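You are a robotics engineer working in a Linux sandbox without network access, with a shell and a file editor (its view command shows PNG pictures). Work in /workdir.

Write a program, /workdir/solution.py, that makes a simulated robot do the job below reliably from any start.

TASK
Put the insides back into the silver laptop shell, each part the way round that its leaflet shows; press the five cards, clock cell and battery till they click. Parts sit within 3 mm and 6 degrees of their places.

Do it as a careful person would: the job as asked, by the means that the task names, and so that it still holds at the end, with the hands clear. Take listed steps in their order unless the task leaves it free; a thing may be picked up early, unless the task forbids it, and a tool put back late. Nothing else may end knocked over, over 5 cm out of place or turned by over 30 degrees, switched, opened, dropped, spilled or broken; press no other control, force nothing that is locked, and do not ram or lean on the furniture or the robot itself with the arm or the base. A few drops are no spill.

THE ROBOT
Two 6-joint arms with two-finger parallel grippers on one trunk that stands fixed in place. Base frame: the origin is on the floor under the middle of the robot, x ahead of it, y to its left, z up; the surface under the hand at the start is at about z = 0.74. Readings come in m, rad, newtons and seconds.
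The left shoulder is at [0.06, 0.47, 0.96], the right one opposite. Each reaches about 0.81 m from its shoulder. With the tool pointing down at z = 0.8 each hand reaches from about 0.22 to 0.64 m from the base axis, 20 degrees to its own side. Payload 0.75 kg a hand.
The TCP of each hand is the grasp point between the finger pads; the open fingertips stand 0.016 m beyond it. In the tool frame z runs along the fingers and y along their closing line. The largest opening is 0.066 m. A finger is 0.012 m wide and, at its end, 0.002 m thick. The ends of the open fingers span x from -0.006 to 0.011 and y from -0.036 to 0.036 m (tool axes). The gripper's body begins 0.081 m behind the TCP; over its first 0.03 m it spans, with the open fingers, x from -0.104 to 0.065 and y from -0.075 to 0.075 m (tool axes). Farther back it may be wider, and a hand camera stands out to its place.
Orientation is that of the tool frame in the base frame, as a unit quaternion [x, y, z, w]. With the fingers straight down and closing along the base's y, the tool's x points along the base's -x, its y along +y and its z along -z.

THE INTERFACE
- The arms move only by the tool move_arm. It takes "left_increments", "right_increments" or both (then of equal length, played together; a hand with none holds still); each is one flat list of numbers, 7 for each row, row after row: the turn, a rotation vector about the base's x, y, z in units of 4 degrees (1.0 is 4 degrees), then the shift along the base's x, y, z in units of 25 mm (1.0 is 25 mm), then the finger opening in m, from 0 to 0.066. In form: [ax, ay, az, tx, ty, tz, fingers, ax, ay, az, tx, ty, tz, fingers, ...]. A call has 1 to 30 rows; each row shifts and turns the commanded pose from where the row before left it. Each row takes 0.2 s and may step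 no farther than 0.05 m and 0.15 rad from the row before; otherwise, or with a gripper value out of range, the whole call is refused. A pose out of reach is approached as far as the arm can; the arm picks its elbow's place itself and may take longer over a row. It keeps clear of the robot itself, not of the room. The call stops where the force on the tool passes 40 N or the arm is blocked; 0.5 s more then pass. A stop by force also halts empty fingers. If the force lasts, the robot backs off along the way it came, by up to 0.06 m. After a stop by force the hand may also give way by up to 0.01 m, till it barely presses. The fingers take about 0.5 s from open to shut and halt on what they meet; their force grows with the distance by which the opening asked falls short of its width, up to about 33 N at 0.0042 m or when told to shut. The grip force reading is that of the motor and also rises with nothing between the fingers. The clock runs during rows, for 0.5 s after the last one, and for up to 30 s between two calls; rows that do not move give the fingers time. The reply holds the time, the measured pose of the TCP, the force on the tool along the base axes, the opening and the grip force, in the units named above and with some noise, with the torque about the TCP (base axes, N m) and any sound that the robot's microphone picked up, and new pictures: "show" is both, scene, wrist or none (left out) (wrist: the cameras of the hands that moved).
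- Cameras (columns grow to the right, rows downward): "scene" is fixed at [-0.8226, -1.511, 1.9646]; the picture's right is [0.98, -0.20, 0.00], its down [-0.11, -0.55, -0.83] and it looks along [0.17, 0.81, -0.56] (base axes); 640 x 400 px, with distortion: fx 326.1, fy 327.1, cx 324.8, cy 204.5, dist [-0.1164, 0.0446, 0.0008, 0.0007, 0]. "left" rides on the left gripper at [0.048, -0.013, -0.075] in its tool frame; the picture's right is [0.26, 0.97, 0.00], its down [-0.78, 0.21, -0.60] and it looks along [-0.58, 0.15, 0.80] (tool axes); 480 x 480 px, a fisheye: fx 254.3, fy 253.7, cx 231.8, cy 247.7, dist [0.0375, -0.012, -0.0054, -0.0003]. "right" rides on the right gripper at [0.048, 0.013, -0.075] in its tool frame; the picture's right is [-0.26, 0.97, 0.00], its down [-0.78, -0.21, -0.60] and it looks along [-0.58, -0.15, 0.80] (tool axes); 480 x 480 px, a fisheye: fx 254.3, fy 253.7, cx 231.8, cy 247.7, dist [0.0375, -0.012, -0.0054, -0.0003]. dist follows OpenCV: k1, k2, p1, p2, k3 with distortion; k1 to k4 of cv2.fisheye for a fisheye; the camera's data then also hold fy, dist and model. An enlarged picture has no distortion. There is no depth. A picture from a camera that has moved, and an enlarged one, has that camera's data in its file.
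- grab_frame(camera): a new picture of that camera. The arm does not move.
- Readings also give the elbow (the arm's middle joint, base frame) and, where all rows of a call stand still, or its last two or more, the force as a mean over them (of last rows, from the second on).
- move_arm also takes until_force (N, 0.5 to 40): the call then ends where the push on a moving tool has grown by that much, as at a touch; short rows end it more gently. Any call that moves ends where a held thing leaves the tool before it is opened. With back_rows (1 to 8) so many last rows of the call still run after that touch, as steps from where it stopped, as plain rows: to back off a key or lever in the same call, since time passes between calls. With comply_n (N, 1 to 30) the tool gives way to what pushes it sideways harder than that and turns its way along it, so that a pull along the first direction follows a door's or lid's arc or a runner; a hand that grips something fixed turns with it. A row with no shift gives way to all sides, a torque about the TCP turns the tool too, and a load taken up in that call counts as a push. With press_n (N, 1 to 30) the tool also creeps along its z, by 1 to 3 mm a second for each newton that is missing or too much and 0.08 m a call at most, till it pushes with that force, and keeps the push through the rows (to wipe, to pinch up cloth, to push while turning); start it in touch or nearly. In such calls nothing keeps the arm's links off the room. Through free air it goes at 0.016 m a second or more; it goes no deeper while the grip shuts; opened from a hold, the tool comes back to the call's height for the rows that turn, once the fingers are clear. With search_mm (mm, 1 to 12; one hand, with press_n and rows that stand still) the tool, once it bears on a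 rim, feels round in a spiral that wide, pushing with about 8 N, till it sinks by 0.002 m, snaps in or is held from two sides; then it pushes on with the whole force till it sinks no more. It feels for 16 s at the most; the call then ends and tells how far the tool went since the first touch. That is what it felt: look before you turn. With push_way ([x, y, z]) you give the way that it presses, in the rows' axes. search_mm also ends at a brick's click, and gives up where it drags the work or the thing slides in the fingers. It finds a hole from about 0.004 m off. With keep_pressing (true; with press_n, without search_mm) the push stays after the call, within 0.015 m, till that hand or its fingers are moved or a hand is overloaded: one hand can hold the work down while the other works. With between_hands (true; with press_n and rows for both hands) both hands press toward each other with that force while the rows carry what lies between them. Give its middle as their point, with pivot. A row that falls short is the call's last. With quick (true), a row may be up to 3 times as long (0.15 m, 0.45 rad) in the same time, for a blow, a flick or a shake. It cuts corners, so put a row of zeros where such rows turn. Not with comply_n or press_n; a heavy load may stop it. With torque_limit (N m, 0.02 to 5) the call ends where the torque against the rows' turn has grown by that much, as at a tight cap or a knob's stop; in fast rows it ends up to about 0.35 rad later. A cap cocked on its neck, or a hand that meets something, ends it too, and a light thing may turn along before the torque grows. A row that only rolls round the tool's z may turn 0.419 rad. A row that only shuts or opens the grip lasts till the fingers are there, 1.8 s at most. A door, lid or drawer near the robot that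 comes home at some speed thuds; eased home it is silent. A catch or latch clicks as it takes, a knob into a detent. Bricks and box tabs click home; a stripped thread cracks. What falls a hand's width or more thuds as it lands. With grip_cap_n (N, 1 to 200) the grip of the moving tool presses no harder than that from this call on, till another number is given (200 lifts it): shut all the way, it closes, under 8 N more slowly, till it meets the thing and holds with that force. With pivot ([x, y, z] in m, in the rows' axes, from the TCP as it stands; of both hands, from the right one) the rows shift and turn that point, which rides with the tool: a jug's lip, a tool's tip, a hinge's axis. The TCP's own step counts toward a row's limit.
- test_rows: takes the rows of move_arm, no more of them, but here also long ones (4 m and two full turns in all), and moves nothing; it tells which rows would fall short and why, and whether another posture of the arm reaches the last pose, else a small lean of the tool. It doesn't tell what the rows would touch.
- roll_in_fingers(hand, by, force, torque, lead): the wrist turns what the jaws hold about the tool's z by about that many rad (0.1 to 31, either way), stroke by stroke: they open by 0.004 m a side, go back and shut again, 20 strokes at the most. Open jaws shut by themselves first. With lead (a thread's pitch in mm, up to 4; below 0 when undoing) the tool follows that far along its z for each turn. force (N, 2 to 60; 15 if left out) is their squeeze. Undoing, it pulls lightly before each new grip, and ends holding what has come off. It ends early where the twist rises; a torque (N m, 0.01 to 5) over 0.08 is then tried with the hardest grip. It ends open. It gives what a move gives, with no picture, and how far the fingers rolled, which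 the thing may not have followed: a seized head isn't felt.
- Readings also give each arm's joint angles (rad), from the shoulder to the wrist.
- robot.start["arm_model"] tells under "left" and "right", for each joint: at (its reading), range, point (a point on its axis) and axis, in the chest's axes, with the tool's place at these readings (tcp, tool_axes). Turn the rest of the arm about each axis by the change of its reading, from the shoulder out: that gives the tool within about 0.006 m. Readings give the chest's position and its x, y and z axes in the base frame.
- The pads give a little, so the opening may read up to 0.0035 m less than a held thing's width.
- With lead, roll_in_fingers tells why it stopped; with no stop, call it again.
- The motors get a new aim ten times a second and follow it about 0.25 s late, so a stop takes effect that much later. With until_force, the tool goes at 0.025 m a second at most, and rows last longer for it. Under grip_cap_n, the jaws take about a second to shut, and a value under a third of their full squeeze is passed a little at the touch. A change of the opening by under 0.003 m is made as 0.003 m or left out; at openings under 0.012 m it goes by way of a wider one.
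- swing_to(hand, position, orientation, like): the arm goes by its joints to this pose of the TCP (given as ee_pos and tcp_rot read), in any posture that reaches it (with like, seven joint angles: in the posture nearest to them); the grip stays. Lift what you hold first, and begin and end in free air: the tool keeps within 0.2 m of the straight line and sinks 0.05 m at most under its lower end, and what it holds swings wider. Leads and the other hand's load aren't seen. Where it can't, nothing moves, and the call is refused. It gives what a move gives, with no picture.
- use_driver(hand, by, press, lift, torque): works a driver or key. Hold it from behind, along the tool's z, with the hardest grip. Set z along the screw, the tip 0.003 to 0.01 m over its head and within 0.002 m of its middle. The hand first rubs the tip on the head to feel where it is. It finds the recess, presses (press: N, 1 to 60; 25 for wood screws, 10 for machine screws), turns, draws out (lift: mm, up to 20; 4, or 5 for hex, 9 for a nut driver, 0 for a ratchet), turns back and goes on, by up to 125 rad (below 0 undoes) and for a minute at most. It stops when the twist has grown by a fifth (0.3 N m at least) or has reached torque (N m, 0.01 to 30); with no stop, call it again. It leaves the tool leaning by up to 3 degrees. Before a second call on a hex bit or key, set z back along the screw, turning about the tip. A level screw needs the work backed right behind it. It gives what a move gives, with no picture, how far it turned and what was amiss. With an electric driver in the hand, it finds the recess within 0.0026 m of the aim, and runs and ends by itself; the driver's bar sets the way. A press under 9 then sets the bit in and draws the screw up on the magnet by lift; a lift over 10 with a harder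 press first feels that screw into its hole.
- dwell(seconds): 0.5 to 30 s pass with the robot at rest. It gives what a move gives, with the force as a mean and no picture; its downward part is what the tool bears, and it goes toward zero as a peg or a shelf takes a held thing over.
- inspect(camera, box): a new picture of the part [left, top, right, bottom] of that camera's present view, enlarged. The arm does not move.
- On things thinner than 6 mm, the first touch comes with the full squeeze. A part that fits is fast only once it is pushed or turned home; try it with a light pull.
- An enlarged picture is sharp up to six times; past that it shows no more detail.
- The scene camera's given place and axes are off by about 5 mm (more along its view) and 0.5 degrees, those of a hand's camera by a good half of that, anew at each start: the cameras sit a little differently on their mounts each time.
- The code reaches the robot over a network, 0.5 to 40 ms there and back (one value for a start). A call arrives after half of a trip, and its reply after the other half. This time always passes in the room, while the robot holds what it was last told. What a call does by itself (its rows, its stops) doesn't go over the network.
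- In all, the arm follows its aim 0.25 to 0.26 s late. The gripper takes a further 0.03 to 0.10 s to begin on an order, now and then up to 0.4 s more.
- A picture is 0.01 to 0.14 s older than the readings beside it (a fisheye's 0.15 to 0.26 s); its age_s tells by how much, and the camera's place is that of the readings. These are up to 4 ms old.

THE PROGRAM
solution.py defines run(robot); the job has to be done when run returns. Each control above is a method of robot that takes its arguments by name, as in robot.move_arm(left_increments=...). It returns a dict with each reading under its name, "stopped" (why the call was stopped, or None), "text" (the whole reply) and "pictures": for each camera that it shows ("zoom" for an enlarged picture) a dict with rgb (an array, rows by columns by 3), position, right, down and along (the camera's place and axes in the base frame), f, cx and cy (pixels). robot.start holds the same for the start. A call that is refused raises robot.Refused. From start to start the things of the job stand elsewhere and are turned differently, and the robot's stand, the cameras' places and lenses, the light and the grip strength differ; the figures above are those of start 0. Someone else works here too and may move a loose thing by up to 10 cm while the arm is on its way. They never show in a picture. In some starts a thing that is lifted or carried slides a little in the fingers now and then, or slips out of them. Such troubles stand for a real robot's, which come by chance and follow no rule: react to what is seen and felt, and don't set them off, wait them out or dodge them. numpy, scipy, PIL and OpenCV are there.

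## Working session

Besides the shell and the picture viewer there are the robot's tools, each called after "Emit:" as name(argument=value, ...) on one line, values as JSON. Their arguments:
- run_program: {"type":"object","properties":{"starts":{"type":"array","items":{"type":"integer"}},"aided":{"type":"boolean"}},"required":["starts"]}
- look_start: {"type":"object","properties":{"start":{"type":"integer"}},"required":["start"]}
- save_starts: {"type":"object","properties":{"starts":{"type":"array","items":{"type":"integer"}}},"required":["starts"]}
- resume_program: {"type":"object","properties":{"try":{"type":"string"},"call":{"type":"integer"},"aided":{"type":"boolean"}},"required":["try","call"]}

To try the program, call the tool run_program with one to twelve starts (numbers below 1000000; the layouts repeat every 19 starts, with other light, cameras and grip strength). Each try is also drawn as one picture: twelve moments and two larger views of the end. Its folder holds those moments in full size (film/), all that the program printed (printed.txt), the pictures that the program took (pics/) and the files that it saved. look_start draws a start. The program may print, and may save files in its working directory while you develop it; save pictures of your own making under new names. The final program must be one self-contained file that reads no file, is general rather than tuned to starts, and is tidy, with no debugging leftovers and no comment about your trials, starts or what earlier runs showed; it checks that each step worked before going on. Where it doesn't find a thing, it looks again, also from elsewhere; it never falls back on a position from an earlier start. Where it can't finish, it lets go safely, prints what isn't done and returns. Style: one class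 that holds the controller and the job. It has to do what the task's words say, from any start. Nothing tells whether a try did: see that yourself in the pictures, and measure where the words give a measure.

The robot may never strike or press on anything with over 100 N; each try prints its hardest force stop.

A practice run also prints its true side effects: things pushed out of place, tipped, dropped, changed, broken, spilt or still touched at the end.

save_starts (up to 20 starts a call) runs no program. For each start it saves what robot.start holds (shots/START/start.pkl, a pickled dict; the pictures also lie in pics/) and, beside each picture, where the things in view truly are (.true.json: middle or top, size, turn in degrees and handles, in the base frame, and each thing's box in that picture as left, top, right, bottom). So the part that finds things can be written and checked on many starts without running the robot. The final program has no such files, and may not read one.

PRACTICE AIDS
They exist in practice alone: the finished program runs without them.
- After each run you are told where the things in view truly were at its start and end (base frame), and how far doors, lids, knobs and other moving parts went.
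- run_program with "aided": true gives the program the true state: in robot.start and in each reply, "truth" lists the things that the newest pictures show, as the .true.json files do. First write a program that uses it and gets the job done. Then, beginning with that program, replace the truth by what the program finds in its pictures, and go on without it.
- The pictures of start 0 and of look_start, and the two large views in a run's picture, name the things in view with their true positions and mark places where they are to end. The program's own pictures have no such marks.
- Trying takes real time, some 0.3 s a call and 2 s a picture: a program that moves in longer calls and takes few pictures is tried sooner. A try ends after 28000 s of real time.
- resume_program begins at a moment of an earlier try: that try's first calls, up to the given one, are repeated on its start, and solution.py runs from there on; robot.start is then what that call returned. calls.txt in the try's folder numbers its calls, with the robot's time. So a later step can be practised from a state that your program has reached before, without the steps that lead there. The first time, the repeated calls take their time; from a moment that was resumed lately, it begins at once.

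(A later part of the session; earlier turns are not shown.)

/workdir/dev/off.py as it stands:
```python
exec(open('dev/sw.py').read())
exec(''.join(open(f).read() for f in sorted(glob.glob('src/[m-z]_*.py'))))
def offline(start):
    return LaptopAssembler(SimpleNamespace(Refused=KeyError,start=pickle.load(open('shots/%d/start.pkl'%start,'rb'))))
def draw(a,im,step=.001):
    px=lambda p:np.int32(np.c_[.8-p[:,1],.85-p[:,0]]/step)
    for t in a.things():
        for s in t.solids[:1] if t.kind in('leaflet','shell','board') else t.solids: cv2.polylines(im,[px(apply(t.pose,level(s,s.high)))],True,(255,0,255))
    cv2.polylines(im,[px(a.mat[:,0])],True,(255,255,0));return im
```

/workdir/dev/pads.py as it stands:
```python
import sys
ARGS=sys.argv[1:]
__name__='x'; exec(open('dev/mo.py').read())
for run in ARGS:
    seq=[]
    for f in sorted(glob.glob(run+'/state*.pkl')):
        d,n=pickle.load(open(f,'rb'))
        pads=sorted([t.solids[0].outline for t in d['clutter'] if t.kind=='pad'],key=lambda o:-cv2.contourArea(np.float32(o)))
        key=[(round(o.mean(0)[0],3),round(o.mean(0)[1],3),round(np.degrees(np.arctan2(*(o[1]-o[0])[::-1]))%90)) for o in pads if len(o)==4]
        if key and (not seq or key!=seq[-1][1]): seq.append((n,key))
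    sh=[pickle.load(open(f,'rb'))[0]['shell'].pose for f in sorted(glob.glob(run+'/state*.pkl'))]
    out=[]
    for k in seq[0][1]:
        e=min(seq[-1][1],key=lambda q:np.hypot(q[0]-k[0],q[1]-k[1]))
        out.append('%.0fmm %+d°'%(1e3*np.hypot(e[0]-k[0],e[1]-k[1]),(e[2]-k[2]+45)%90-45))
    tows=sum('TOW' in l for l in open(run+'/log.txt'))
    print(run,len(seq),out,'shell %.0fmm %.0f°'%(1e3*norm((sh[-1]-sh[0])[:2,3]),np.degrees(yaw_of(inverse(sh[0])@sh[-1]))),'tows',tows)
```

```bash
cd /workdir && for s in 128 102 115 104 113; do echo == $s; grep -n -e SETBACK -e STOPPED -e 'inspect.*False' -e 'press.*False' -e make_room runs/065_start$s/log.txt | cut -c1-170 | head -40; done; python3 dev/pads.py runs/065_*
```

```text
== 128
76:152   SETBACK in pick it has moved
468:768    inspect drive False [-17.1 -0.4 -0.9 | 0.3 0.2 0.1][-17.1 -0.4 -0.9 | 0.3 0.2 0.1]
558:943    STOPPED stopped in row 8 (right hand): the force on the tool passed its limit at 40 N (the readings are from after the stop); the commanded pose is now the mea
559:944   SETBACK in press it did not click
567:955    STOPPED stopped in row 8 (right hand): the force on the tool passed its limit at 40 N (the readings are from after the stop); the commanded pose is now the mea
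568:956   SETBACK in press it did not click
== 102
385:725   SETBACK in shove the fingers met something beside it
392:733   SETBACK in shove the fingers met something beside it
477:823    inspect drive False [-19.4 0.1 -0.3 | 0.0 0.2 0.3][-18.9 -0.5 -0.0 | 0.0 -0.0 -0.0]
== 115
86:179   SETBACK in pick it has moved
260:491    STOPPED stopped in row 1 (left hand): the held thing left the tool; the commanded pose is now the measured one
261:491   SETBACK in insert it slipped out of the fingers
599:1036    inspect drive False [-15.2 2.7 8.4 | 0.6 -0.2 5.5][-15.2 2.7 8.4 | 0.6 -0.2 5.5]
608:1045    inspect drive False [-13.2 0.2 8.5 | 0.3 0.1 3.3][-13.2 0.2 8.5 | 0.3 0.1 3.3]
617:1054    inspect drive False [-13.2 0.2 8.3 | 0.2 0.1 3.3][-13.2 0.2 8.3 | 0.2 0.1 3.3]
626:1065    inspect drive False [-10.0 0.3 8.5 | -0.0 0.6 3.4][-10.0 0.3 8.5 | -0.0 0.6 3.4]
635:1074    inspect drive False [-10.0 0.4 8.4 | -0.0 0.6 3.4][-10.0 0.4 8.4 | -0.0 0.6 3.4]
644:1085    inspect drive False [-10.0 0.4 8.4 | 0.0 0.6 3.5][-10.0 0.4 8.4 | 0.0 0.6 3.5]
653:1094    inspect drive False [-9.9 0.4 8.4 | -0.0 0.6 3.5][-9.9 0.4 8.4 | -0.0 0.6 3.5]
662:1104    inspect drive False [-9.9 0.5 8.5 | -0.1 0.6 3.5][-9.9 0.5 8.5 | -0.1 0.6 3.5]
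671:1113    inspect drive False [-9.9 0.5 8.4 | -0.1 0.7 3.6][-9.9 0.5 8.4 | -0.1 0.7 3.6]
680:1123    inspect drive False [-9.8 0.6 8.5 | -0.1 0.6 3.6][-9.8 0.6 8.5 | -0.1 0.6 3.6]
689:1132    inspect drive False [-9.8 0.5 8.4 | -0.1 0.7 3.6][-9.8 0.5 8.4 | -0.1 0.7 3.6]
698:1142    inspect drive False [-9.9 0.6 8.4 | -0.0 0.5 3.7][-9.9 0.6 8.4 | -0.0 0.5 3.7]
707:1151    inspect drive False [-9.7 0.6 8.3 | -0.1 0.4 3.7][-9.7 0.6 8.3 | -0.1 0.4 3.7]
716:1160    inspect drive False [-9.7 0.7 8.4 | -0.1 0.6 3.7][-9.7 0.7 8.4 | -0.1 0.6 3.7]
725:1170    inspect drive False [-9.8 0.8 8.5 | -0.1 0.3 3.8][-9.8 0.8 8.5 | -0.1 0.3 3.8]
734:1180    inspect drive False [-10.8 3.9 4.9 | 3.7 0.0 2.9][-10.8 3.9 4.9 | 3.7 0.0 2.9]
743:1190    inspect drive False [-13.5 -0.3 0.7 | 0.6 0.2 -0.1][-13.5 -0.3 0.7 | 0.6 0.2 -0.1]
786:1240  > make_room speaker
787:1240   SETBACK in make_room there is no way to bring it to its place
828:1317  > make_room battery
1145:1552   SETBACK in register the shell is not where it was
1146:1552   SETBACK in insert the shell is not where it was
== 104
77:157    inspect jack False [-0.2 0.2 2.8 | -4.4 -0.7 0.1][-0.2 -0.3 2.7 | -6.3 -0.8 0.0]
459:867    STOPPED stopped in row 13 (right hand): the force on the tool passed its limit at 45 N (the readings are from after the stop); the commanded pose is now the me
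621:983    inspect drive False [-19.5 0.2 -0.4 | 0.1 0.1 -0.6][-19.5 0.2 -0.4 | 0.1 0.1 -0.6]
== 113
341:653    STOPPED stopped in row 4 (right hand): the held thing left the tool; the commanded pose is now the measured one
464:841    inspect drive False [-15.8 0.2 -0.5 | 0.2 -0.2 -0.0][-15.8 0.2 -0.5 | 0.2 -0.2 -0.0]
547:999  > make_room battery
runs/065_start102 1 ['0mm +0°', '0mm +0°'] shell 3mm -1° tows 1
runs/065_start104 3 ['1mm +0°', '1mm +3°'] shell 22mm -3° tows 1
runs/065_start109 4 ['3mm -1°', '0mm +0°'] shell 7mm -0° tows 1
runs/065_start113 1 ['0mm +0°', '0mm +0°'] shell 2mm -1° tows 1
runs/065_start114 5 ['0mm +0°', '1mm +0°'] shell 2mm -1° tows 1
runs/065_start115 1 ['0mm +0°', '0mm +0°'] shell 22mm -3° tows 1
runs/065_start128 1 ['0mm +0°', '0mm +0°'] shell 4mm -2° tows 1
```

```bash
cd /workdir && cat dev/s.sh dev/pic.py; bash dev/s.sh 065_start114 440 520 200 | grep -v "TEXT" | head -70;  bash dev/s.sh 065_start114 1225 1270 200 | grep -v "TEXT" | head -50
```

```text
# detail of a stretch of a log: s.sh RUN FROM TO [width]
awk -v a=$2 -v b=$3 '$1>=a && $1<=b' /workdir/runs/$1/log.txt | grep -v -e 'fit .* q0\.[0-3]' | awk '{k=$0; sub(/\[.*/,"",k); sub(/q[0-9.]+ n[0-9]+/,"",k); if(k!=l) print; l=k}' | cut -c1-${4:-130}
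import glob,cv2,numpy as np,sys
r='/workdir/runs/'+sys.argv[1]
L=open(r+'/calls.txt').read().split('\n')
k=[int(l.split()[0]) for l in L if l.endswith('inspect')]
F=sorted(glob.glob(r+'/pics/*zoom*.png'),key=lambda f:int(f.split('/')[-1].split('_')[0]))
ims=[]
for n in sys.argv[2:]:
    i=np.argmin(np.abs(np.array(k)-int(n)));im=cv2.resize(cv2.imread(F[i]),(400,400));cv2.putText(im,str(k[i]),(5,15),0,.5,(255,0,255));ims.append(im)
while len(ims)>4 and len(ims)%4: ims.append(0*ims[0])
cv2.imwrite('/tmp/a.png',np.vstack([np.hstack(ims[i:i+4]) for i in range(0,len(ims),4)]))
441    lower h 1.2 miss [ 0.5 -0.9 -1.2  1.2] bear 5.7/5.6
446      fit ? q0.90 n260 [1.0 0.4 -0.4 | 0.0 0.0 0.2] z7.4
446      fit memory q0.82 n408 [-0.0 0.0 1.5 | -1.3 0.1 0.1] z-738.5
446    inspect memory True [0.1 0.0 1.7 | -1.0 -0.3 0.1][0.1 0.0 -0.0 | 0.0 -0.0 0.1]
450    press memory True
450 STATE cell t=857 cpu=61
452   at [573.8 -354.8 13.2 | -0.0 0.0 0.0]
452    route cell c1.5 right w20 tip[1.5 2.7 2.8] lean30 
452  > pick cell
454      fit cell q1.00 n190 [-0.1 -0.4 0.3 | 0.0 -0.1 0.0] z13.5
456    lower h -0.2 miss [ 1.7 -0.   0.2  1.1] bear 2.8/6.0
457    pinch gap 19.0 F 8.2
459      fit cell q1.00 n115 [0.1 0.0 -0.3 | 0.0 -0.4 0.0] z32.0
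459    route cell c0.9 right w20 tip[1.  1.8 3.5] lean30 
459  > insert right
463    STOPPED stopped in row 30 (right hand): the held thing left the tool; the commanded pose is now the measured one
463   SETBACK in insert it slipped out of the fingers
463 LETGO RuntimeError: it slipped out of the fingers
463  > follow_shell
465      fit ? q0.91 n791 [-1.1 0.3 -0.9 | 0.1 -0.0 -0.2] z-1.0
465 STATE cell t=902 cpu=63
467    examine cell False q0.92 [573.8 -354.8 13.2 | -0.0 0.0 0.0] []
469    examine fallen cell False q0.92 [573.8 -354.8 13.2 | -0.0 0.0 0.0] []
471  > spot cell
473    examine cell False q0.92 [573.8 -354.8 13.2 | -0.0 0.0 0.0] []
473  > spot fallen cell
475    examine fallen cell False q0.92 [573.8 -354.8 13.2 | -0.0 0.0 0.0] []
477  > spot cell
477  > spot fallen cell
477  > sweep
513  > spot battery
513  > spot drive
513  > spot caddy
513  > spot reader
513  > spot port
513  > spot hinge
513  > spot storage
513  > spot speaker
513  > spot radio
513  > spot modem
513  > spot cell
513  > spot fallen cell
513   SETBACK in locate it was not found
513 LETGO RuntimeError: it was not found
513  > follow_shell
515      fit ? q0.90 n844 [0.0 -0.9 -0.8 | 0.1 -0.1 0.0] z-0.8
515 STATE modem t=987 cpu=83
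517   at [568.3 -291.2 13.0 | 0.5 -0.5 95.5]
517    route modem c1.6 right w22 tip[ 2.8 -0.   2.2] lean30 
517  > pick modem
520      fit modem q0.98 n673 [-0.8 1.0 0.1 | 0.2 -0.2 -0.2] z13.1
1257  > spot hinge
1257  > spot cell
1257 STATE cell t=2327 cpu=141
1259    marking 0.01 metal
1259    examine cell False q0.99 [499.3 -52.1 1.6 | 1.3 -0.5 -0.0] []
1261    marking 0.01 metal
1261    examine fallen cell True q1.00 [499.1 -51.8 1.1 | 0.8 -0.5 0.0] []
1261  > make_room fallen cell
1261   SETBACK in make_room there is no way to bring it to its place
1261   SETBACK in locate there is no way to bring it to its place
1261 LETGO RuntimeError: there is no way to bring it to its place
1261  > follow_shell
1264      fit ? q0.90 n1067 [-0.1 -0.2 -0.8 | 0.1 0.0 0.2] z-0.9
1264 STATE cell t=2348 cpu=142
1266    marking 0.01 metal
1266    examine cell False q0.92 [498.7 -51.9 3.5 | -2.3 0.9 0.0] []
1268    marking 0.01 metal
1268    examine fallen cell True q0.92 [498.7 -52.2 3.3 | -3.0 4.6 -0.0] []
1268  > make_room fallen cell
1268   SETBACK in make_room there is no way to bring it to its place
1268   SETBACK in locate there is no way to bring it to its place
1268 LETGO RuntimeError: there is no way to bring it to its place
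1268  > follow_shell
1270      fit ? q0.90 n1068 [0.1 -0.4 -0.8 | 0.1 0.0 -0.0] z-0.9
1270 STATE cell t=2355 cpu=143
```

```bash
cd /workdir && python3 dev/pic.py 065_start114 1259 1261 1266 1268 && cp /tmp/a.png /tmp/a1.png; bash dev/s.sh 065_start109 355 545 200 | grep -v "TEXT\|> spot" | head -60
```

```text
356      fit ? q0.91 n352 [0.4 -0.1 -0.6 | 0.0 0.0 -0.0] z8.5
356      fit pipe q0.75 n418 [0.6 0.5 -2.3 | -0.2 -0.1 -0.8] z-742.3
358      fit ? q0.95 n256 [0.0 0.3 -0.4 | 0.0 0.0 0.0] z8.6
358      fit pipe q0.74 n950 [0.3 0.5 -1.0 | -0.4 -1.0 -0.6] z-741.0
358    inspect pipe True [0.3 0.5 -1.1 | -0.4 -1.0 -0.5][0.3 0.5 0.0 | 0.0 0.0 -0.5]
358 STATE memory t=678 cpu=77
360   at [531.3 -267.5 13.7 | -0.3 0.5 -90.6] ([0.531, -0.262, 0.754], -90.0, 0) ([0.531, -0.327, 0.754], 90.0, 0)
360    route memory c1.2 right w30 tip[-0.   0.9  0.7] lean12 
360  > pick memory
364      fit memory q0.96 n663 [0.1 0.0 -0.2 | 0.7 0.3 0.1] z13.5
369    lower h -0.2 miss [0.5 1.  0.2 0.7] bear 1.9/5.4
370    pinch gap 29.5 F 9.7
372      fit memory q0.96 n607 [0.5 -0.1 0.4 | 0.6 -0.3 -0.2] z31.7
372    route memory c0.7 right w30 tip[-0.5  0.7  1.1] lean11 
372  > insert right
373    STOPPED stopped in row 7 (right hand): the held thing left the tool; the commanded pose is now the measured one
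373   SETBACK in insert it slipped out of the fingers
373 LETGO RuntimeError: it slipped out of the fingers
373  > follow_shell
375      fit ? q0.92 n796 [0.0 0.7 -0.0 | -0.1 0.1 -0.1] z1.2
375 STATE memory t=710 cpu=78
377    examine memory False q0.06 [507.8 -149.5 5.1 | 0.2 0.1 89.0] [([0.506, -0.221, 0.753], -91.0, 56), ([0.531, -0.327, 0.754], 90.0, 0)]
379    examine fallen memory False q0.02 [487.4 -150.6 5.2 | 0.0 -0.1 -90.9] [([0.506, -0.221, 0.753], -91.0, 56), ([0.531, -0.327, 0.754], 90.0, 0)]
383  > sweep
421    marking 0.30 green
421    examine memory True q1.00 [530.4 -332.6 14.0 | 0.6 1.5 89.3] [([0.506, -0.221, 0.753], -91.0, 56), ([0.531, -0.327, 0.754], 90.0, 0)]
421   at [530.4 -332.6 14.0 | 0.6 1.5 89.3] ([0.506, -0.221, 0.753], -91.0, 56) ([0.531, -0.327, 0.754], 90.0, 0)
421    route memory c1.4 right w30 tip[0.  0.4 0.2] lean-6 
421  > pick memory
424      fit memory q0.98 n726 [-0.3 0.2 -0.7 | -1.3 -0.2 0.0] z13.3
427    lower h 0.3 miss [ 0.   0.8 -0.3  1.6] bear 2.7/5.1
428    pinch gap 29.5 F 10.1
430      fit memory q0.96 n647 [-0.5 0.5 -0.0 | -0.1 0.2 0.1] z30.8
430    route memory c1.1 right w30 tip[ 0.5  1.9 -0. ] lean-6 
430  > insert right
433      fit memory q0.95 n637 [0.1 -0.3 0.5 | -0.2 -0.0 0.1] z43.1
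434      fit ? q0.91 n334 [-0.7 0.3 0.0 | 0.0 -0.0 -0.1] z9.0
440    lower h 3.4 miss [-1.  -1.  -3.4 -1. ] bear 5.5/5.0
441    hop miss [-0.4  0.5 -6.1  3. ]
451    lower h 3.5 miss [-0.6 -0.2 -3.5  1. ] bear 5.1/5.0
452    hop miss [ 0.5  0.6 -3.8  1.1]
459    lower h 3.3 miss [-0.5 -1.2 -3.3 -0.9] bear 5.1/5.0
460    hop miss [ 1.3  1.3 -3.6 -0.7]
470    lower h 3.5 miss [-0.5 -0.5 -3.5 -2.7] bear 5.0/5.0
471    hop miss [ 0.8  0.8 -3.8 -4.7]
474    lower h 3.4 miss [ 0.   0.6 -3.4 -0.6] bear 5.5/5.0
475    hop miss [ 0.6  0.6 -3.9  1.5]
482    lower h 3.6 miss [-0.4 -0.5 -3.6 -0.7] bear 5.1/5.0
483    hop miss [-0.7  0.9 -4.  -2.8]
490    lower h 3.7 miss [-0.3 -0.1 -3.7  2.9] bear 6.5/5.0
491    hop miss [-0.4 -1.3 -3.7 -4.9]
496    lower h 3.6 miss [ 0.3 -0.2 -3.6  1.2] bear 5.9/5.0
497    hop miss [ 0.1  0.3 -3.9 -0.7]
499    lower h 3.7 miss [ 0.1  0.3 -3.7 -0.7] bear 5.1/5.0
500    hop miss [-0.4  0.6 -3.7 -2.8]
509    lower h 3.6 miss [ 0.1  0.3 -3.6 -5.1] bear 5.7/5.0
510    hop miss [ 1.3  0.2 -3.7 -0.9]
516    lower h 3.7 miss [ 0.5 -0.3 -3.7 -0.7] bear 5.3/5.0
517    hop miss [-0.4  1.5 -3.6  1.5]
519    lower h 3.5 miss [-0.9 -0.2 -3.5  1.1] bear 5.2/5.0
```

View /tmp/a1.png

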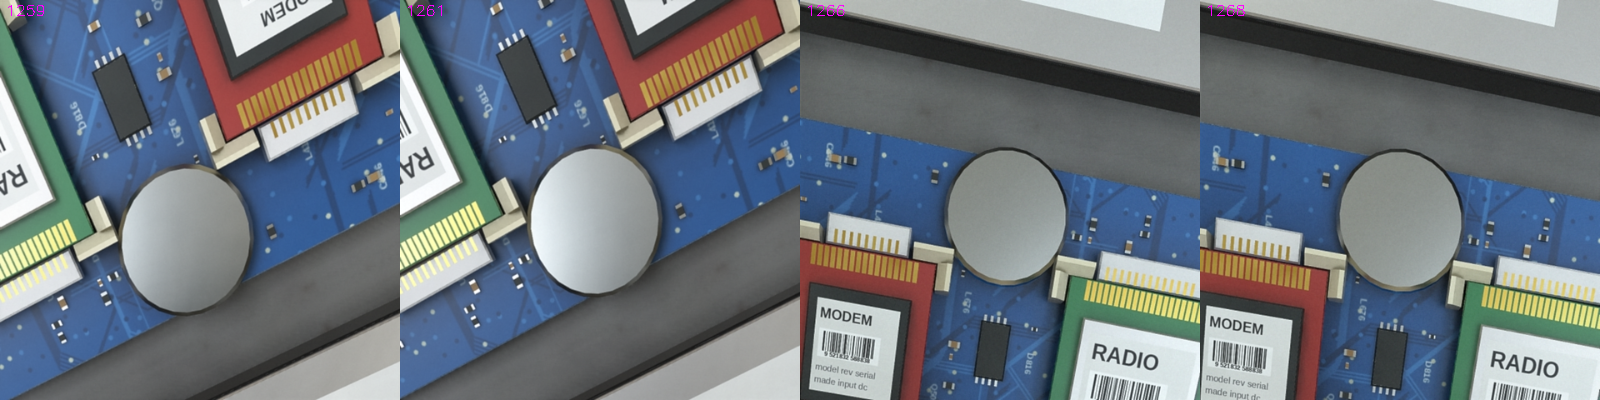

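```bash
cd /workdir && grep "examine fallen cell" runs/065_start114/log.txt | cut -c1-120; grep -n "'cell'" src/*.py | cut -c1-200; grep -n "^FALLEN" -B14 -A22 src/b_models.py; grep -n "def grips" -B30 -A40 src/b_models.py | sed -n 1,110p
```

```text
469    examine fallen cell False q0.92 [573.8 -354.8 13.2 | -0.0 0.0 0.0] []
475    examine fallen cell False q0.92 [573.8 -354.8 13.2 | -0.0 0.0 0.0] []
1261    examine fallen cell True q1.00 [499.1 -51.8 1.1 | 0.8 -0.5 0.0] []
1268    examine fallen cell True q0.92 [498.7 -52.2 3.3 | -3.0 4.6 -0.0] []
1274    examine fallen cell True q0.91 [498.7 -51.9 3.8 | -2.2 4.5 -0.0] []
1280    examine fallen cell True q0.94 [498.6 -52.2 3.7 | -2.4 4.8 -0.0] []
1286    examine fallen cell True q0.89 [498.7 -52.2 3.6 | -2.3 4.6 -0.0] []
1292    examine fallen cell True q0.94 [498.8 -51.9 3.7 | -2.5 2.0 -0.0] []
1372    examine fallen cell True q0.99 [499.1 -51.9 0.9 | 0.7 -0.4 -0.0] []
1379    examine fallen cell True q0.91 [498.5 -51.5 4.0 | -0.8 6.7 -0.1] []
1385    examine fallen cell True q0.94 [499.1 -52.2 3.5 | -2.9 3.0 -0.0] []
1391    examine fallen cell True q0.89 [498.8 -51.8 3.6 | -2.1 4.8 -0.0] []
1397    examine fallen cell True q0.94 [498.8 -51.9 4.0 | -2.6 4.1 -0.0] []
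1403    examine fallen cell True q0.90 [498.5 -52.2 3.5 | -1.9 5.6 -0.0] []
1483    examine fallen cell True q1.00 [499.1 -51.8 0.8 | 1.3 -0.7 -0.0] []
1490    examine fallen cell True q0.96 [498.9 -52.0 3.4 | -3.4 2.7 -0.0] []
1496    examine fallen cell True q0.94 [498.5 -52.2 3.6 | -2.7 4.7 0.0] []
1502    examine fallen cell True q0.89 [498.5 -52.0 3.6 | -2.3 3.8 -0.0] []
1508    examine fallen cell True q0.93 [498.8 -52.1 3.8 | -2.5 4.1 -0.0] []
1514    examine fallen cell True q0.95 [498.5 -52.1 3.5 | -3.1 3.3 0.0] []
1714    examine fallen cell True q1.00 [498.9 -51.9 0.9 | -0.5 0.2 0.0] []
1721    examine fallen cell True q0.93 [498.8 -52.2 3.3 | -3.0 3.4 -0.0] []
1727    examine fallen cell True q0.91 [498.7 -52.3 3.7 | -2.7 4.0 -0.0] []
1733    examine fallen cell True q0.96 [498.8 -52.3 3.4 | -2.9 2.3 0.0] []
1739    examine fallen cell True q0.93 [498.7 -52.1 3.8 | -2.8 3.9 -0.0] []
1745    examine fallen cell True q0.96 [498.7 -52.0 3.9 | -2.4 4.9 -0.0] []
src/b_models.py:167:    'cell': disc(0, 0, 20, 0, 3.2, 'metal'),
src/b_models.py:207:EQUAL_TURNS = {'speaker': (0, 180), 'cell': range(0, 360, 15)}
src/b_models.py:232:    ('cell', 'board', 2.7, -63, 4.5, 0),
src/b_models.py:246:THIN = (*CARDS, 'chip', 'cell')
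src/b_models.py:247:CLICKING = (*CARDS, 'cell', 'battery')
src/b_models.py:271:    'cell': [(0, 0, direction, 20, .3, 0) for direction in range(0, 180, 30)],
src/b_models.py:288:        (['cell'], 10, 3, 1.3),
src/c_vision.py:257:    return [shift, shift, height, tilt, tilt, .001 if 'cell' in kind else yaw]
src/c_vision.py:271:    least = .04 if found.kind == 'cell' else .12
src/o_find.py:147:            square = abs(length - width) < .0045 and 'cell' not in name
src/o_find.py:160:        if 'cell' in part.kind:
src/o_find.py:186:        tiny, error, best = 'cell' in part.kind, .003 if part.kind in FALLEN else .005, None
src/o_find.py:212:        if 'cell' in part.kind:
src/q_handle.py:187:        roughly = part.kind in ('battery', 'cell')
src/q_handle.py:202:            askew = 0 if part.kind == 'cell' else abs(yaw_of(inverse(seat) @ miss))
300-def overturned(kind):
301-    """The shape of a part that lies on its back, where it shows no marks."""
302-    solids = SHAPES[kind]
303-    return moved(solids[:1], flat(0, 0, max(solid.high for solid in solids) - solids[0].high))
304-
305-
306-def end_pinches(solid, height):
307-    """Pinches across each of the four ends of a solid."""
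308-    size = np.ptp(solid.outline, axis=0) / MM
309-    return [(*np.roll((end * max(0, size[axis] / 2 - 9), 0), axis), 90 - 90 * axis, size[1 - axis], height, 0)
310-            for axis in (0, 1) for end in SIDES]
311-
312-
313-# A small part that slips out of the fingers may land on its back, and the jack also on a side.
314:FALLEN = {'fallen ' + kind: kind for kind in (*THIN, 'blower', 'port', 'reader', 'speaker', 'jack')}
315-SHAPES.update({name: overturned(kind) for name, kind in FALLEN.items()})
316:FALLEN.update({'sidelong jack': 'jack', 'endwise jack': 'jack'})
317-SHAPES.update({'sidelong jack': box(0, 0, 14.4, 16, 0, 12, 'yellow', 1),
318-               'endwise jack': box(0, 0, 14.4, 12, 0, 16, 'yellow', 1)})
319-HANDLING.update({name: HANDLING[kind] for name, kind in FALLEN.items()})
320-PINCHES.update({name: end_pinches(SHAPES[name][0], -.3 if kind in THIN else 4) for name, kind in FALLEN.items()})
321-
322-
323-def fingers(tip, gap, margin):
324-    """The corners of both fingers, grown by a margin."""
325-    grown = (FINGER[:, None] + margin * np.array([(1, 1, 1), (1, -1, 1), (-1, -1, 1), (-1, 1, 1)])).reshape(-1, 3)
326-    return [apply(tip, (grown + (0, gap / 2, 0)) * (1, side, 1)) for side in SIDES]
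327-
328-
329-@cache
330-def finger_skin():
331-    """Points on the surface of one finger, close together at its end."""
332-    points = []
333-    for depth in (0, 2, 5, 9, 14, 20, 28, 38, 50, 62, 80):
334-        across = np.linspace(-5 - .37 * depth, 5 + .19 * depth + 4 * (depth > 40), 7)
335-        inner, outer = .2 + .1 * depth, 2 + .45 * depth
336-        points += [(x, y, -depth) for x in across for y in (inner, outer)]
337-        points += [(x, (inner + outer) / 2, -depth) for x in across[[0, -1]]]
338-    return MM * np.array(points)
324-    """The corners of both fingers, grown by a margin."""
325-    grown = (FINGER[:, None] + margin * np.array([(1, 1, 1), (1, -1, 1), (-1, -1, 1), (-1, 1, 1)])).reshape(-1, 3)
326-    return [apply(tip, (grown + (0, gap / 2, 0)) * (1, side, 1)) for side in SIDES]
327-
328-
329-@cache
330-def finger_skin():
331-    """Points on the surface of one finger, close together at its end."""
332-    points = []
333-    for depth in (0, 2, 5, 9, 14, 20, 28, 38, 50, 62, 80):
334-        across = np.linspace(-5 - .37 * depth, 5 + .19 * depth + 4 * (depth > 40), 7)
335-        inner, outer = .2 + .1 * depth, 2 + .45 * depth
336-        points += [(x, y, -depth) for x in across for y in (inner, outer)]
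337-        points += [(x, (inner + outer) / 2, -depth) for x in across[[0, -1]]]
338-    return MM * np.array(points)
339-
340-
341-def gripper(gap):
342-    """Points on the surface of the whole gripper."""
343-    return np.vstack([(finger_skin() + (0, gap / 2, 0)) * (1, side, 1) for side in SIDES] + [BODY])
344-
345-
346-def grip_set(kind, tips, widths, costs, rough=False):
347-    """Grips in a part's own frame: fingertip poses, widths, costs and the points of the just opened gripper."""
348-    points = [apply(tip, gripper(width + 3 * MM)) + UP * HANDLING[kind].drop for tip, width in zip(tips, widths)]
349-    return SimpleNamespace(tips=np.array(tips), widths=np.array(widths), costs=np.array(costs),
350-                           points=np.array(points), rough=np.full(len(tips), rough))
351-
352-
353-@cache
354:def grips(kind, rough=False):
355-    """All ways to pinch a part.
356-    Rough ones may be askew to its sides, too flat for the camera or, to tow it, far off its middle."""
357-    pinches, skews, leans = PINCHES[kind], (0,), range(-36, 37, 6)
358-    if rough:
359-        pinches, skews, leans = pinches + TOWING.get(kind, []), (-30, -15, 0, 15, 30), range(-36, 55, 6)
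360-    pad = MM * np.array([(x, 0, -depth) for x in np.linspace(-5, 5, 21) for depth in np.arange(0, 3, .5)])
361-    found = []
362-    for (x, y, direction, width, height, cost), skew, side, lean in product(pinches, skews, SIDES, leans):
363-        top = max(solid.high for solid in SHAPES[kind]
364-                  if cv2.pointPolygonTest(np.float32(solid.outline), (x * MM, y * MM), True) > -.004)
365-        axes = tool_axes((direction + skew + 90 * side) * DEG, lean * DEG)
366-        points = pad @ axes.T
367-        z = height * MM - points[:, 2].min()
368-        contact = points[points[:, 2] + z < top].mean(0)
369-        width = width / np.cos(skew * DEG) + 14 * abs(np.tan(skew * DEG))
370-        hidden = kind == 'hinge' and axes[0, 0] > .5 and lean < -20
371-        cost += (lean / 50) ** 2 + abs(skew) / (3 if kind in TOWING else 10) + 6 * hidden
372-        found.append((pose((x * MM - contact[0], y * MM - contact[1], z), axes), width * MM, cost))
373-    rooms = clearance(grip_set(kind, *zip(*found)).points, [SimpleNamespace(solids=SHAPES[kind], pose=np.eye(4))])
374-    found = [(tip, width, cost) for (tip, width, cost), room in zip(found, rooms) if room > .3 * MM and width < .062]
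375-    return grip_set(kind, *zip(*found), rough)
376-
377-
378-# ---------------------------------------------------------------------------------------------------------------------
379-# The caddy and the drive are plates, wider than the fingers open. Each is pushed till its foot, its +x end, meets the
380-# shell. It is tipped up there, taken by its faces, set on its foot at a slant some way short of its place, lowered,
381-# and nudged home.
382-
383-PLATES = {'caddy': MM * np.array([70, 100, 9.4]), 'drive': MM * np.array([128.7, 127, 13.2])}
384-SHORT = {'caddy': .0065, 'drive': .026}
385-SLANT = 45 * DEG
386-AROUND_PLATE, UNDER_PLATE = .04, .05  # Finger openings.
387-
388-
389-def tipped(kind, angle):
390-    """A plate tipped up about the lower edge of its foot."""
391-    foot = flat(PLATES[kind][0] / 2, 0, 0)
392-    return foot @ pose(rotation=turn([0, angle, 0])) @ inverse(foot)
393-
394-
```

```bash
cd /workdir && cat src/c_vision.py | sed -n 130,399p
```

```text
def draw_profiles(solids, faces, real, light):
    """The tones to expect across edges, and which edges belong to bare metal.
    The brightness, the background and what the metal mirrors are taken from the real tones round about."""
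    reach = real.shape[1] // 2 - PROFILE
    palette = tones([(0, 0, 0)] + [np.multiply(COLOURS[solid.colour], shade) for solid in solids for shade in (1, .45)])
    plain = palette[faces]
    tops = faces[:, 3:-3:3] % 2 == 1
    gain = np.median((real[:, reach:-reach, :3] - plain[:, 3:-3:3])[tops], 0) if tops.any() else np.zeros(3)
    tint = gain - light - np.mean(gain - light)
    lit = np.float32(plain + (gain - tint * max(0, 1 - .12 / (norm(tint) + 1e-6))))

    mirrors = np.array([False] + [solid.colour == 'metal' for solid in solids for _ in SIDES])[faces]
    sheen = plain + (np.median(real[:, :reach + 2, :3].mean(2), 1)[:, None] - plain.mean(2))[..., None]
    background = (faces == 0) | mirrors & (faces % 2 == 0)
    drawn = np.where(mirrors[..., None], sheen, lit)
    drawn = np.where(background[..., None], real[:, -3:, :3].mean(1)[:, None], drawn)
    return gaussian_filter1d(drawn, 2.6, axis=1)[:, 3:-3:3], mirrors.any(1)


def match_edges(solids, place, view, step, reach):
    """For points on the visible edges: how well the picture agrees at each shift across the edge, in steps,
    how a small motion of the shape would shift each point, and the solid that it belongs to."""
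    visible = visible_edges(solids, place, view, step)
    if not visible:
        return None
    points, normals, owner, faces = visible
    eye = apply(inverse(place), view.camera[:3, 3])

    pixel = np.median(norm(eye - points)) / view.focal
    image = cv2.GaussianBlur(view.image, (0, 0), max(.5, .7 * step / pixel))
    shifts = np.arange(-reach - PROFILE, reach + PROFILE + 1)
    lines = np.c_[cast(eye, points), np.zeros(len(points))][:, None] + shifts[:, None] * normals[:, None] * step
    along = np.cross(normals, UP)[:, None] * step
    real = np.mean([sample(image, project(view, apply(place, lines + along * side))) for side in (-1, 0, 1)], 0)
    drawn, metal = draw_profiles(solids, faces, real, view.light)

    taper = np.hanning(2 * PROFILE + 2)[1:-1]
    expected = np.diff(drawn, axis=1)
    found = sliding_window_view(np.diff(real[..., :3], axis=1), 2 * PROFILE, axis=1)
    contrast = np.einsum('ntc,ntc,t->n', expected, expected, taper)[:, None]
    energy = np.einsum('nkct,nkct,t->nk', found, found, taper)
    overlap = np.einsum('ntc,nkct,t->nk', expected, found, taper)
    scores = overlap / np.sqrt((contrast + 1e-6) * (energy + .03 * contrast + 4e-4))
    clear = sliding_window_view(real[..., 3], 2 * PROFILE + 1, axis=1)[..., 1:-1].min(2) > .95
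    keep = clear[:, reach] & (contrast[:, 0] > np.where(metal, .003, .012))
    if keep.sum() < 8:
        return None

    depth = eye[2] - points[:, 2:]
    pull = (normals + UP * ((points - eye) * normals).sum(1)[:, None] / depth) * eye[2] / depth / step
    return (scores * clear)[keep], np.c_[pull, np.cross(points, pull)][keep], owner[keep]


def pick_peaks(scores, expected, spread):
    """The best shift near the expected one in each row of scores, and its score."""
    reach, rows = scores.shape[1] // 2, np.arange(len(scores))
    before, middle, after = scores[:, :-2], scores[:, 1:-1], scores[:, 2:]
    bend = np.maximum(4 * middle - 2 * before - 2 * after, 1e-6)
    shifts = np.arange(1 - reach, reach) + np.clip((after - before) / bend, -.5, .5)
    peaks = np.where((middle >= before) & (middle > after), np.maximum(middle, 0), 0)
    best = np.argmax(peaks ** 3 / (1 + ((shifts - expected[:, None]) / spread) ** 2), 1)
    return shifts[rows, best], peaks[rows, best]


def best_slide(scores, rows, doubt):
    """The shift and turn in the plane, out of a lattice of them, that brings the most edges into agreement."""
    reach = scores.shape[1] // 2
    span = np.minimum(reach / np.maximum(np.percentile(np.abs(rows), 90, axis=0), 1e-9), 2.5 * doubt)
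    lattice = np.mgrid[-1:1:13j, -1:1:13j, 0:1, 0:1, 0:1, -1:1:9j].reshape(6, -1).T * span
    shifts = np.clip(np.rint(lattice @ rows.T).astype(int), -reach - 1, reach + 1)
    gains = np.pad(np.maximum(scores, 0) ** 3, ((0, 0), (1, 1)))[np.arange(len(rows)), shifts + reach + 1]
    return lattice[np.argmax(gains.sum(1) - np.square(lattice / doubt).sum(1) / 2)]


def fit(solids, guess, views, doubt, error=4 * MM):
    """Fits a shape's pose to its edges in the views, from coarse to fine. Gives the pose, the share (quality) and the
    count of the edge points that agree with it, and the information that they hold.
    `doubt` is the guess's spread along and about its own axes. Of a very tall shape only the top is fitted."""
    if solids[0].high > .1:
        top = flat(0, 0, solids[0].high)
        found = fit(moved(solids[1:], inverse(top)), guess @ top, views, doubt, error)
        found.pose = found.pose @ inverse(top)
        return found
    finest = max(.2 * MM, min(1.25 * apply(inverse(guess), view.camera[:3, 3])[2] / view.focal for view in views))
    coarsest = max(error / 8, finest)
    steps = np.geomspace(coarsest, finest, int(np.log(coarsest / finest) / np.log(2.2) + 1.9))
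    place, prior = guess, np.diag(1 / np.square(doubt))
    for stage, step in enumerate([coarsest, *steps[1:], finest]):
        matches = [match for view in views if (match := match_edges(solids, place, view, step, 6 if stage else 10))]
        if not matches:
            return SimpleNamespace(pose=guess, quality=0, count=0, information=np.zeros((6, 6)))
        scores, rows, owner = map(np.concatenate, zip(*matches))
        back = difference(inverse(place) @ guess, np.eye(4))
        change = np.zeros(6) if stage else best_slide(scores, rows, np.array(doubt))
        for spread in (3, 3, 2, 2, 1.5, 1, .8, .8):
            shifts, peaks = pick_peaks(scores, rows @ change, spread)
            misses = (shifts - rows @ change) / spread
            weights = np.clip(2 * peaks - .7, 0, 1) / (1 + misses ** 2) ** 2 / (2 + len(rows) / 100)
            information = rows.T * weights @ rows
            change = np.linalg.solve(information + prior, rows.T * weights @ shifts + prior @ back)
        place = place @ nudged(np.eye(4), change)
    agrees = (peaks > .55) & (np.abs(shifts - rows @ change) < 1.8)
    votes = 1 / np.sqrt(np.bincount(owner)[owner] + 4)
    quality = agrees @ votes / votes.sum()
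    return SimpleNamespace(pose=place, quality=quality, count=agrees.sum(), information=information)


def merit(found):
    return found.quality * found.count


def refit(solids, guess, views, doubt, error=4 * MM):
    """A fit that, as long as it comes out poor, is begun anew from beside the guess."""
    best = fit(solids, guess, views, doubt, error)
    score = 1.45 * merit(best)
    for x, y in ((1, 0), (-1, 0), (0, 1), (0, -1)):
        if best.quality < .75:
            again = fit(solids, guess @ flat(.7 * error * x, .7 * error * y, 0), views, doubt, error / 2)
            if merit(again) > score:
                best, score = again, merit(again)
    return best


def doubts(kind, shift, height, tilt, yaw):
    """The spread of a guess. The round cell shows no turn, and a plate on edge little of its height and tilt."""
    if 'upright' in kind:
        shift, height, tilt = shift + .002, height / 5, tilt / 5
    return [shift, shift, height, tilt, tilt, .001 if 'cell' in kind else yaw]


def marking(view, solid, place):
    """How sharply the tones on top of a solid change."""
    xs, ys = (np.arange(-.8 * half, .8 * half, .25 * MM) for half in solid.outline.max(0))
    image = rectified(view, place @ flat(0, 0, solid.high), xs, ys)
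    seen = (cv2.erode(image[..., 3], np.ones((9, 9))) > .99) & (np.hypot(*np.meshgrid(xs / xs[0], ys / ys[0])) < 1)
    detail = np.abs(image[..., 1] - cv2.GaussianBlur(image[..., 1], (0, 0), 3))
    return np.percentile(detail[seen], 98) if seen.any() else 0


def face_up(view, found):
    """Whether a fit is good and its part shows the marks of its upper side."""
    least = .04 if found.kind == 'cell' else .12
    return found.quality > .55 and marking(view, SHAPES[found.kind][0], found.pose) > least


def handedness(view, place):
    """How much more a hinge looks like the right one than like the left one, in standard deviations."""
    view = hide(view, bodies(SHAPES['hinge'][1:], place))
    image = rectified(view, place @ flat(0, 0, .002), MM * np.arange(-15, 16), MM * np.arange(-17, 18))
    seen = cv2.erode(np.float32(image[..., 3] > .99), np.ones((3, 3)))

    def blurred(size):
        return cv2.GaussianBlur(image[..., 1] * seen, (0, 0), size) / (cv2.GaussianBlur(seen, (0, 0), size) + 1e-6)

    mottling = np.tanh((blurred(.7) - blurred(2.5)) / .015)[1::2, 1::2]
    pattern = np.vstack([-MOTTLING[::-1, ::-1], np.zeros((7, 15)), MOTTLING]) * seen[1::2, 1::2]
    return (mottling * pattern).sum() / (np.linalg.norm(pattern) + 1e-6)


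# ---------------------------------------------------------------------------------------------------------------------
# Seeking things by their colours in a survey: a wide view laid out on the table's plane.

SHINY = ('silver', 'steel', 'metal', 'chrome', 'brass', 'black', 'soot')
HUES = np.float32([[1 / 3, 1, 0], [1 / 3, -1, -1], [1 / 3, 0, 1]])


def survey(view, centre, half, step):
    """The hues on a level square round a point, the light taken from the mat."""
    line = np.arange(-half, half, step)
    image = rectified(view, pose(centre), line, line)
    hues = np.moveaxis((image[..., :3] - view.light) @ HUES, 2, 0).astype(np.float16, order='C')
    return SimpleNamespace(hues=hues, seen=image[..., 3] > .99, known=np.zeros_like(hues[0]),
                           origin=centre - (half, half, 0), step=step)


def resemblance(plan, name):
    """How much each cell of a survey is like a colour."""
    hue = tones(COLOURS[name]) @ HUES
    spread = np.float32([.3 if name in SHINY else .22, *(.06 + .12 * norm(hue[1:])) * np.array([1, 1.3])])
    return plan.seen / (1 + np.square((plan.hues - hue[:, None, None]) / spread[:, None, None]).sum(0) / 5) ** 2


def likeness(plan, name):
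    """The same without what known things account for; without a name, how much each cell is like the background."""
    known = np.float32(plan.known)
    if not name:
        return np.max([likeness(plan, 'mat'), likeness(plan, 'pink'), known], 0)
    like = resemblance(plan, name)
    return np.where(known > 0, like * np.clip(.25 + 3 * (like - known), .25, 1), like)


def discount(plan, eye, things):
    """Makes what a survey shows of known things count as background."""
    cells, z = len(plan.seen), plan.origin[2]
    solids = join(moved(thing.solids, flat(0, 0, -z) @ thing.pose) for thing in things)
    faces = paint(solids, eye - UP * z, plan.origin[:2], np.full(2, cells * plan.step), plan.step)[:cells, :cells]
    colours = np.array([-1] + [list(COLOURS).index(solid.colour) for solid in solids for _ in SIDES])[faces]
    for index, name in enumerate(COLOURS):
        if index in colours:
            area = cv2.dilate(np.uint8(colours == index), np.ones((5, 5)))
            plan.known = np.maximum(plan.known, np.float16(resemblance(plan, name) * area))


@cache
def stencils(kind, step):
    """A shape's colours, their shares in a score, some turns, and for each turn and colour a stencil:
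    plus where the colour should be, minus round about."""
    solids = SHAPES[kind]
    radius = norm(corners(solids)[:, :2]).max()
    cells = 2 * int(radius / step + 4.5) + 1
    middle = (4 * cells - 1) / 2
    faces = paint(solids, UP * 99, np.full(2, -middle * step / 4), np.full(2, cells * step), step / 4)
    faces = faces[:4 * cells, :4 * cells]
    names = np.array([''] + [solid.colour for solid in solids for _ in SIDES])[faces]
    around = cv2.dilate(np.uint8(faces > 0), np.ones((25, 25))) > 0
    areas = {name: around & (names == name) for name in sorted(set(names.flat)) if (names == name).sum() > 16 * 14}
    shares = np.sqrt([area.sum() for area in areas.values()])
    weights = [area / area.sum() - .7 * (around & ~area) / (around & ~area).sum() for area in areas.values()]
    weights = 16 * np.dstack(weights).astype(np.float32)
    yaws, turned = np.linspace(0, 360, 4 * int(radius / step * .7 + 1), endpoint=False), []
    for yaw in yaws:
        fine = cv2.warpAffine(weights, cv2.getRotationMatrix2D((middle, middle), -yaw, 1), weights.shape[:2])
        turned.append(cv2.split(cv2.resize(fine, (cells, cells), interpolation=cv2.INTER_AREA)))
    return list(areas), shares / shares.sum(), np.radians(yaws), turned


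def summits(scores, count, radius):
    """The highest scores that lie apart from each other, with their columns and rows."""
    for _ in range(count):
        row, column = np.unravel_index(scores.argmax(), scores.shape)
        yield scores[row, column], column, row
        cv2.circle(scores, (int(column), int(row)), int(radius), -1, -1)


def search(kind, plan, count=2):
    """The places in a survey that look most like a kind of thing, as (score, x, y, yaw)."""
    radius = norm(corners(SHAPES[kind])[:, :2]).max()
    shrink = max(1, int(np.sqrt(radius * .7 * MM) / 2.2 / plan.step + .5))
    step, size = plan.step * shrink, len(plan.seen) // shrink
    names, shares, yaws, turned = stencils(kind, round(step, 5))
    scores = np.zeros((len(yaws), size, size))
    for name, share, colour_stencils in zip(names, shares, zip(*turned)):
        layer = likeness(plan, name)[:size * shrink, :size * shrink]
        layer = np.pad(cv2.resize(layer, (size, size), interpolation=cv2.INTER_AREA), len(colour_stencils[0]) // 2)
        for score, stencil in zip(scores, colour_stencils):
            score += share * np.log(.08 + np.maximum(cv2.matchTemplate(layer, stencil, cv2.TM_CCORR), 0))
    scores, places = np.float32(scores), []
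    for score, column, row in summits(np.exp(scores.max(0)), count, .7 * radius / step):
        x, y = plan.origin[:2] + np.array([column, row]) * step + (step - plan.step) / 2
        places.append((score, x, y, yaws[scores[:, row, column].argmax()]))
    return places


def circles(view, centre, half, count=2):
    """The same, in a view, for the cell, which mirrors the room and is known by its round outline alone."""
    step = .7 * MM
    line = np.arange(-half, half, step)
    image = rectified(view, pose(centre), line, line)
    slopes = np.array([100 * cv2.Sobel(image[..., :3], -1, *order) for order in ((1, 0), (0, 1))])
    steepest = np.square(slopes).sum(0).argmax(2)
    dx, dy = np.int16(np.take_along_axis(slopes, steepest[None, ..., None], 3)[..., 0])
    outlines = (cv2.Canny(dx, dy, 10, 20, L2gradient=True) > 0) & (cv2.erode(image[..., 3], np.ones((5, 5))) > .99)
    y, x = np.mgrid[-18:19, -18:19] * step
    ring = np.clip(2 - np.abs(np.hypot(x, y) - .01) / (.65 * MM), 0, 1) / 100
    found, radial = 2 * np.arctan2(dy, dx), 2 * np.arctan2(y, x)
    scores = sum(cv2.filter2D(np.float32(outlines * wave(found)), -1, ring * wave(radial)) for wave in (np.cos, np.sin))
    return [(score, centre[0] + line[column], centre[1] + line[row], 0.)
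            for score, column, row in summits(scores, count, 12)]
```

```bash
cd /workdir && ls runs/065_start114 | grep -v "^state\|^fit\|^mark" | head; ls runs/065_start114 | grep "fit12[56]\|mark12[56]\|state12[56]"; cat dev/ce.py | head -30; cat dev/sw.py | head -30
```

```text
V0081.pkl
V0513.pkl
V0817.pkl
V1257.pkl
V1368.pkl
V1479.pkl
V1710.pkl
calls.txt
film
film.png
fit1264_420.pkl
mark1259.pkl
mark1261.pkl
mark1266.pkl
mark1268.pkl
state1257.pkl
state1264.pkl
exec(open('dev/off.py').read())
def loadS(r):
    f=sorted(glob.glob(r+'/V*.pkl'))[0]
    V,n,shell,truth=pickle.load(open(f,'rb'));out=[]
    for d in V:
        rgb,m=d['image'];out.append(SimpleNamespace(**{**d,'image':np.dstack([tones(rgb),m.astype(np.float32)])}))
    l=0
    for v in out: l=v.light=daylight(v.image,l)
    return out,n,shell,truth
SETS=sorted({f.rsplit('/',1)[0] for f in glob.glob('runs/*/V*.pkl')})
def setup(r):
    V,n,shell,truth=loadS(r);a=offline(int(r.split('start')[1])%19);a.shell.pose=shell;a.table=shell[2,3]
    for v in V: v.plan=survey(v,v.point,.19,.001)
    a.chart(V);return a,V
exec(open('dev/vis.py').read())
def loadV(r):
    V,n,shell,truth=pickle.load(open(r+'/V.pkl','rb'));out=[]
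    for d in V:
        rgb,m=d['image'];out.append(SimpleNamespace(**{**d,'image':np.dstack([tones(rgb),m.astype(np.float32)])}))
    l=0
    for v in out: l=v.light=daylight(v.image,l)
    return out,n,shell,truth
RUNS=['runs/032_start%d'%s for s in (0,1,2,4,5,6,7,8)]
NAMES={'shell':'shell','board':'main board','blower':'blower','caddy':'caddy','drive':'drive','reader':'reader','port':'port board','jack':'jack','speaker':'speaker','hinge':'hinge','pipe':'heat pipe','chip':'core chip','battery':'battery','memory':'memory','storage':'storage','modem':'modem','radio':'radio','cell':'cell'}
def mosaic(V,step=.001):
    X,Y=np.meshgrid(np.arange(.85,.12,-step),np.arange(.8,-.72,-step),indexing='ij');P=np.dstack([X,Y,0*X+.748]);best=np.full(X.shape,-9.);out=np.zeros(X.shape+(3,),np.uint8)
    for v in V:
        im=sample(v.image,project(v,P));r=unit(P-v.camera[:3,3]);s=np.where(im[...,3]>.99,-r[...,2],-10);m=s>best;best[m]=s[m];out[m]=np.clip(np.exp(im[m][:,:3])-14,0,255)
    return out
REST={'chip':.0145,'memory':.0135,'storage':.0135,'modem':.0135,'radio':.0135,'cell':.0135}
def good_views(V,p,n=3):
    o=[]
    for v in V:
        u=project(v,p)
        if np.all(np.abs(u-240)<215) and v.image[int(u[1]),int(u[0]),3]>.5: o.append((unit(p-v.camera[:3,3])[2],v))
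    return [v for _,v in sorted(o,key=lambda a:a[0])[:n]]
```

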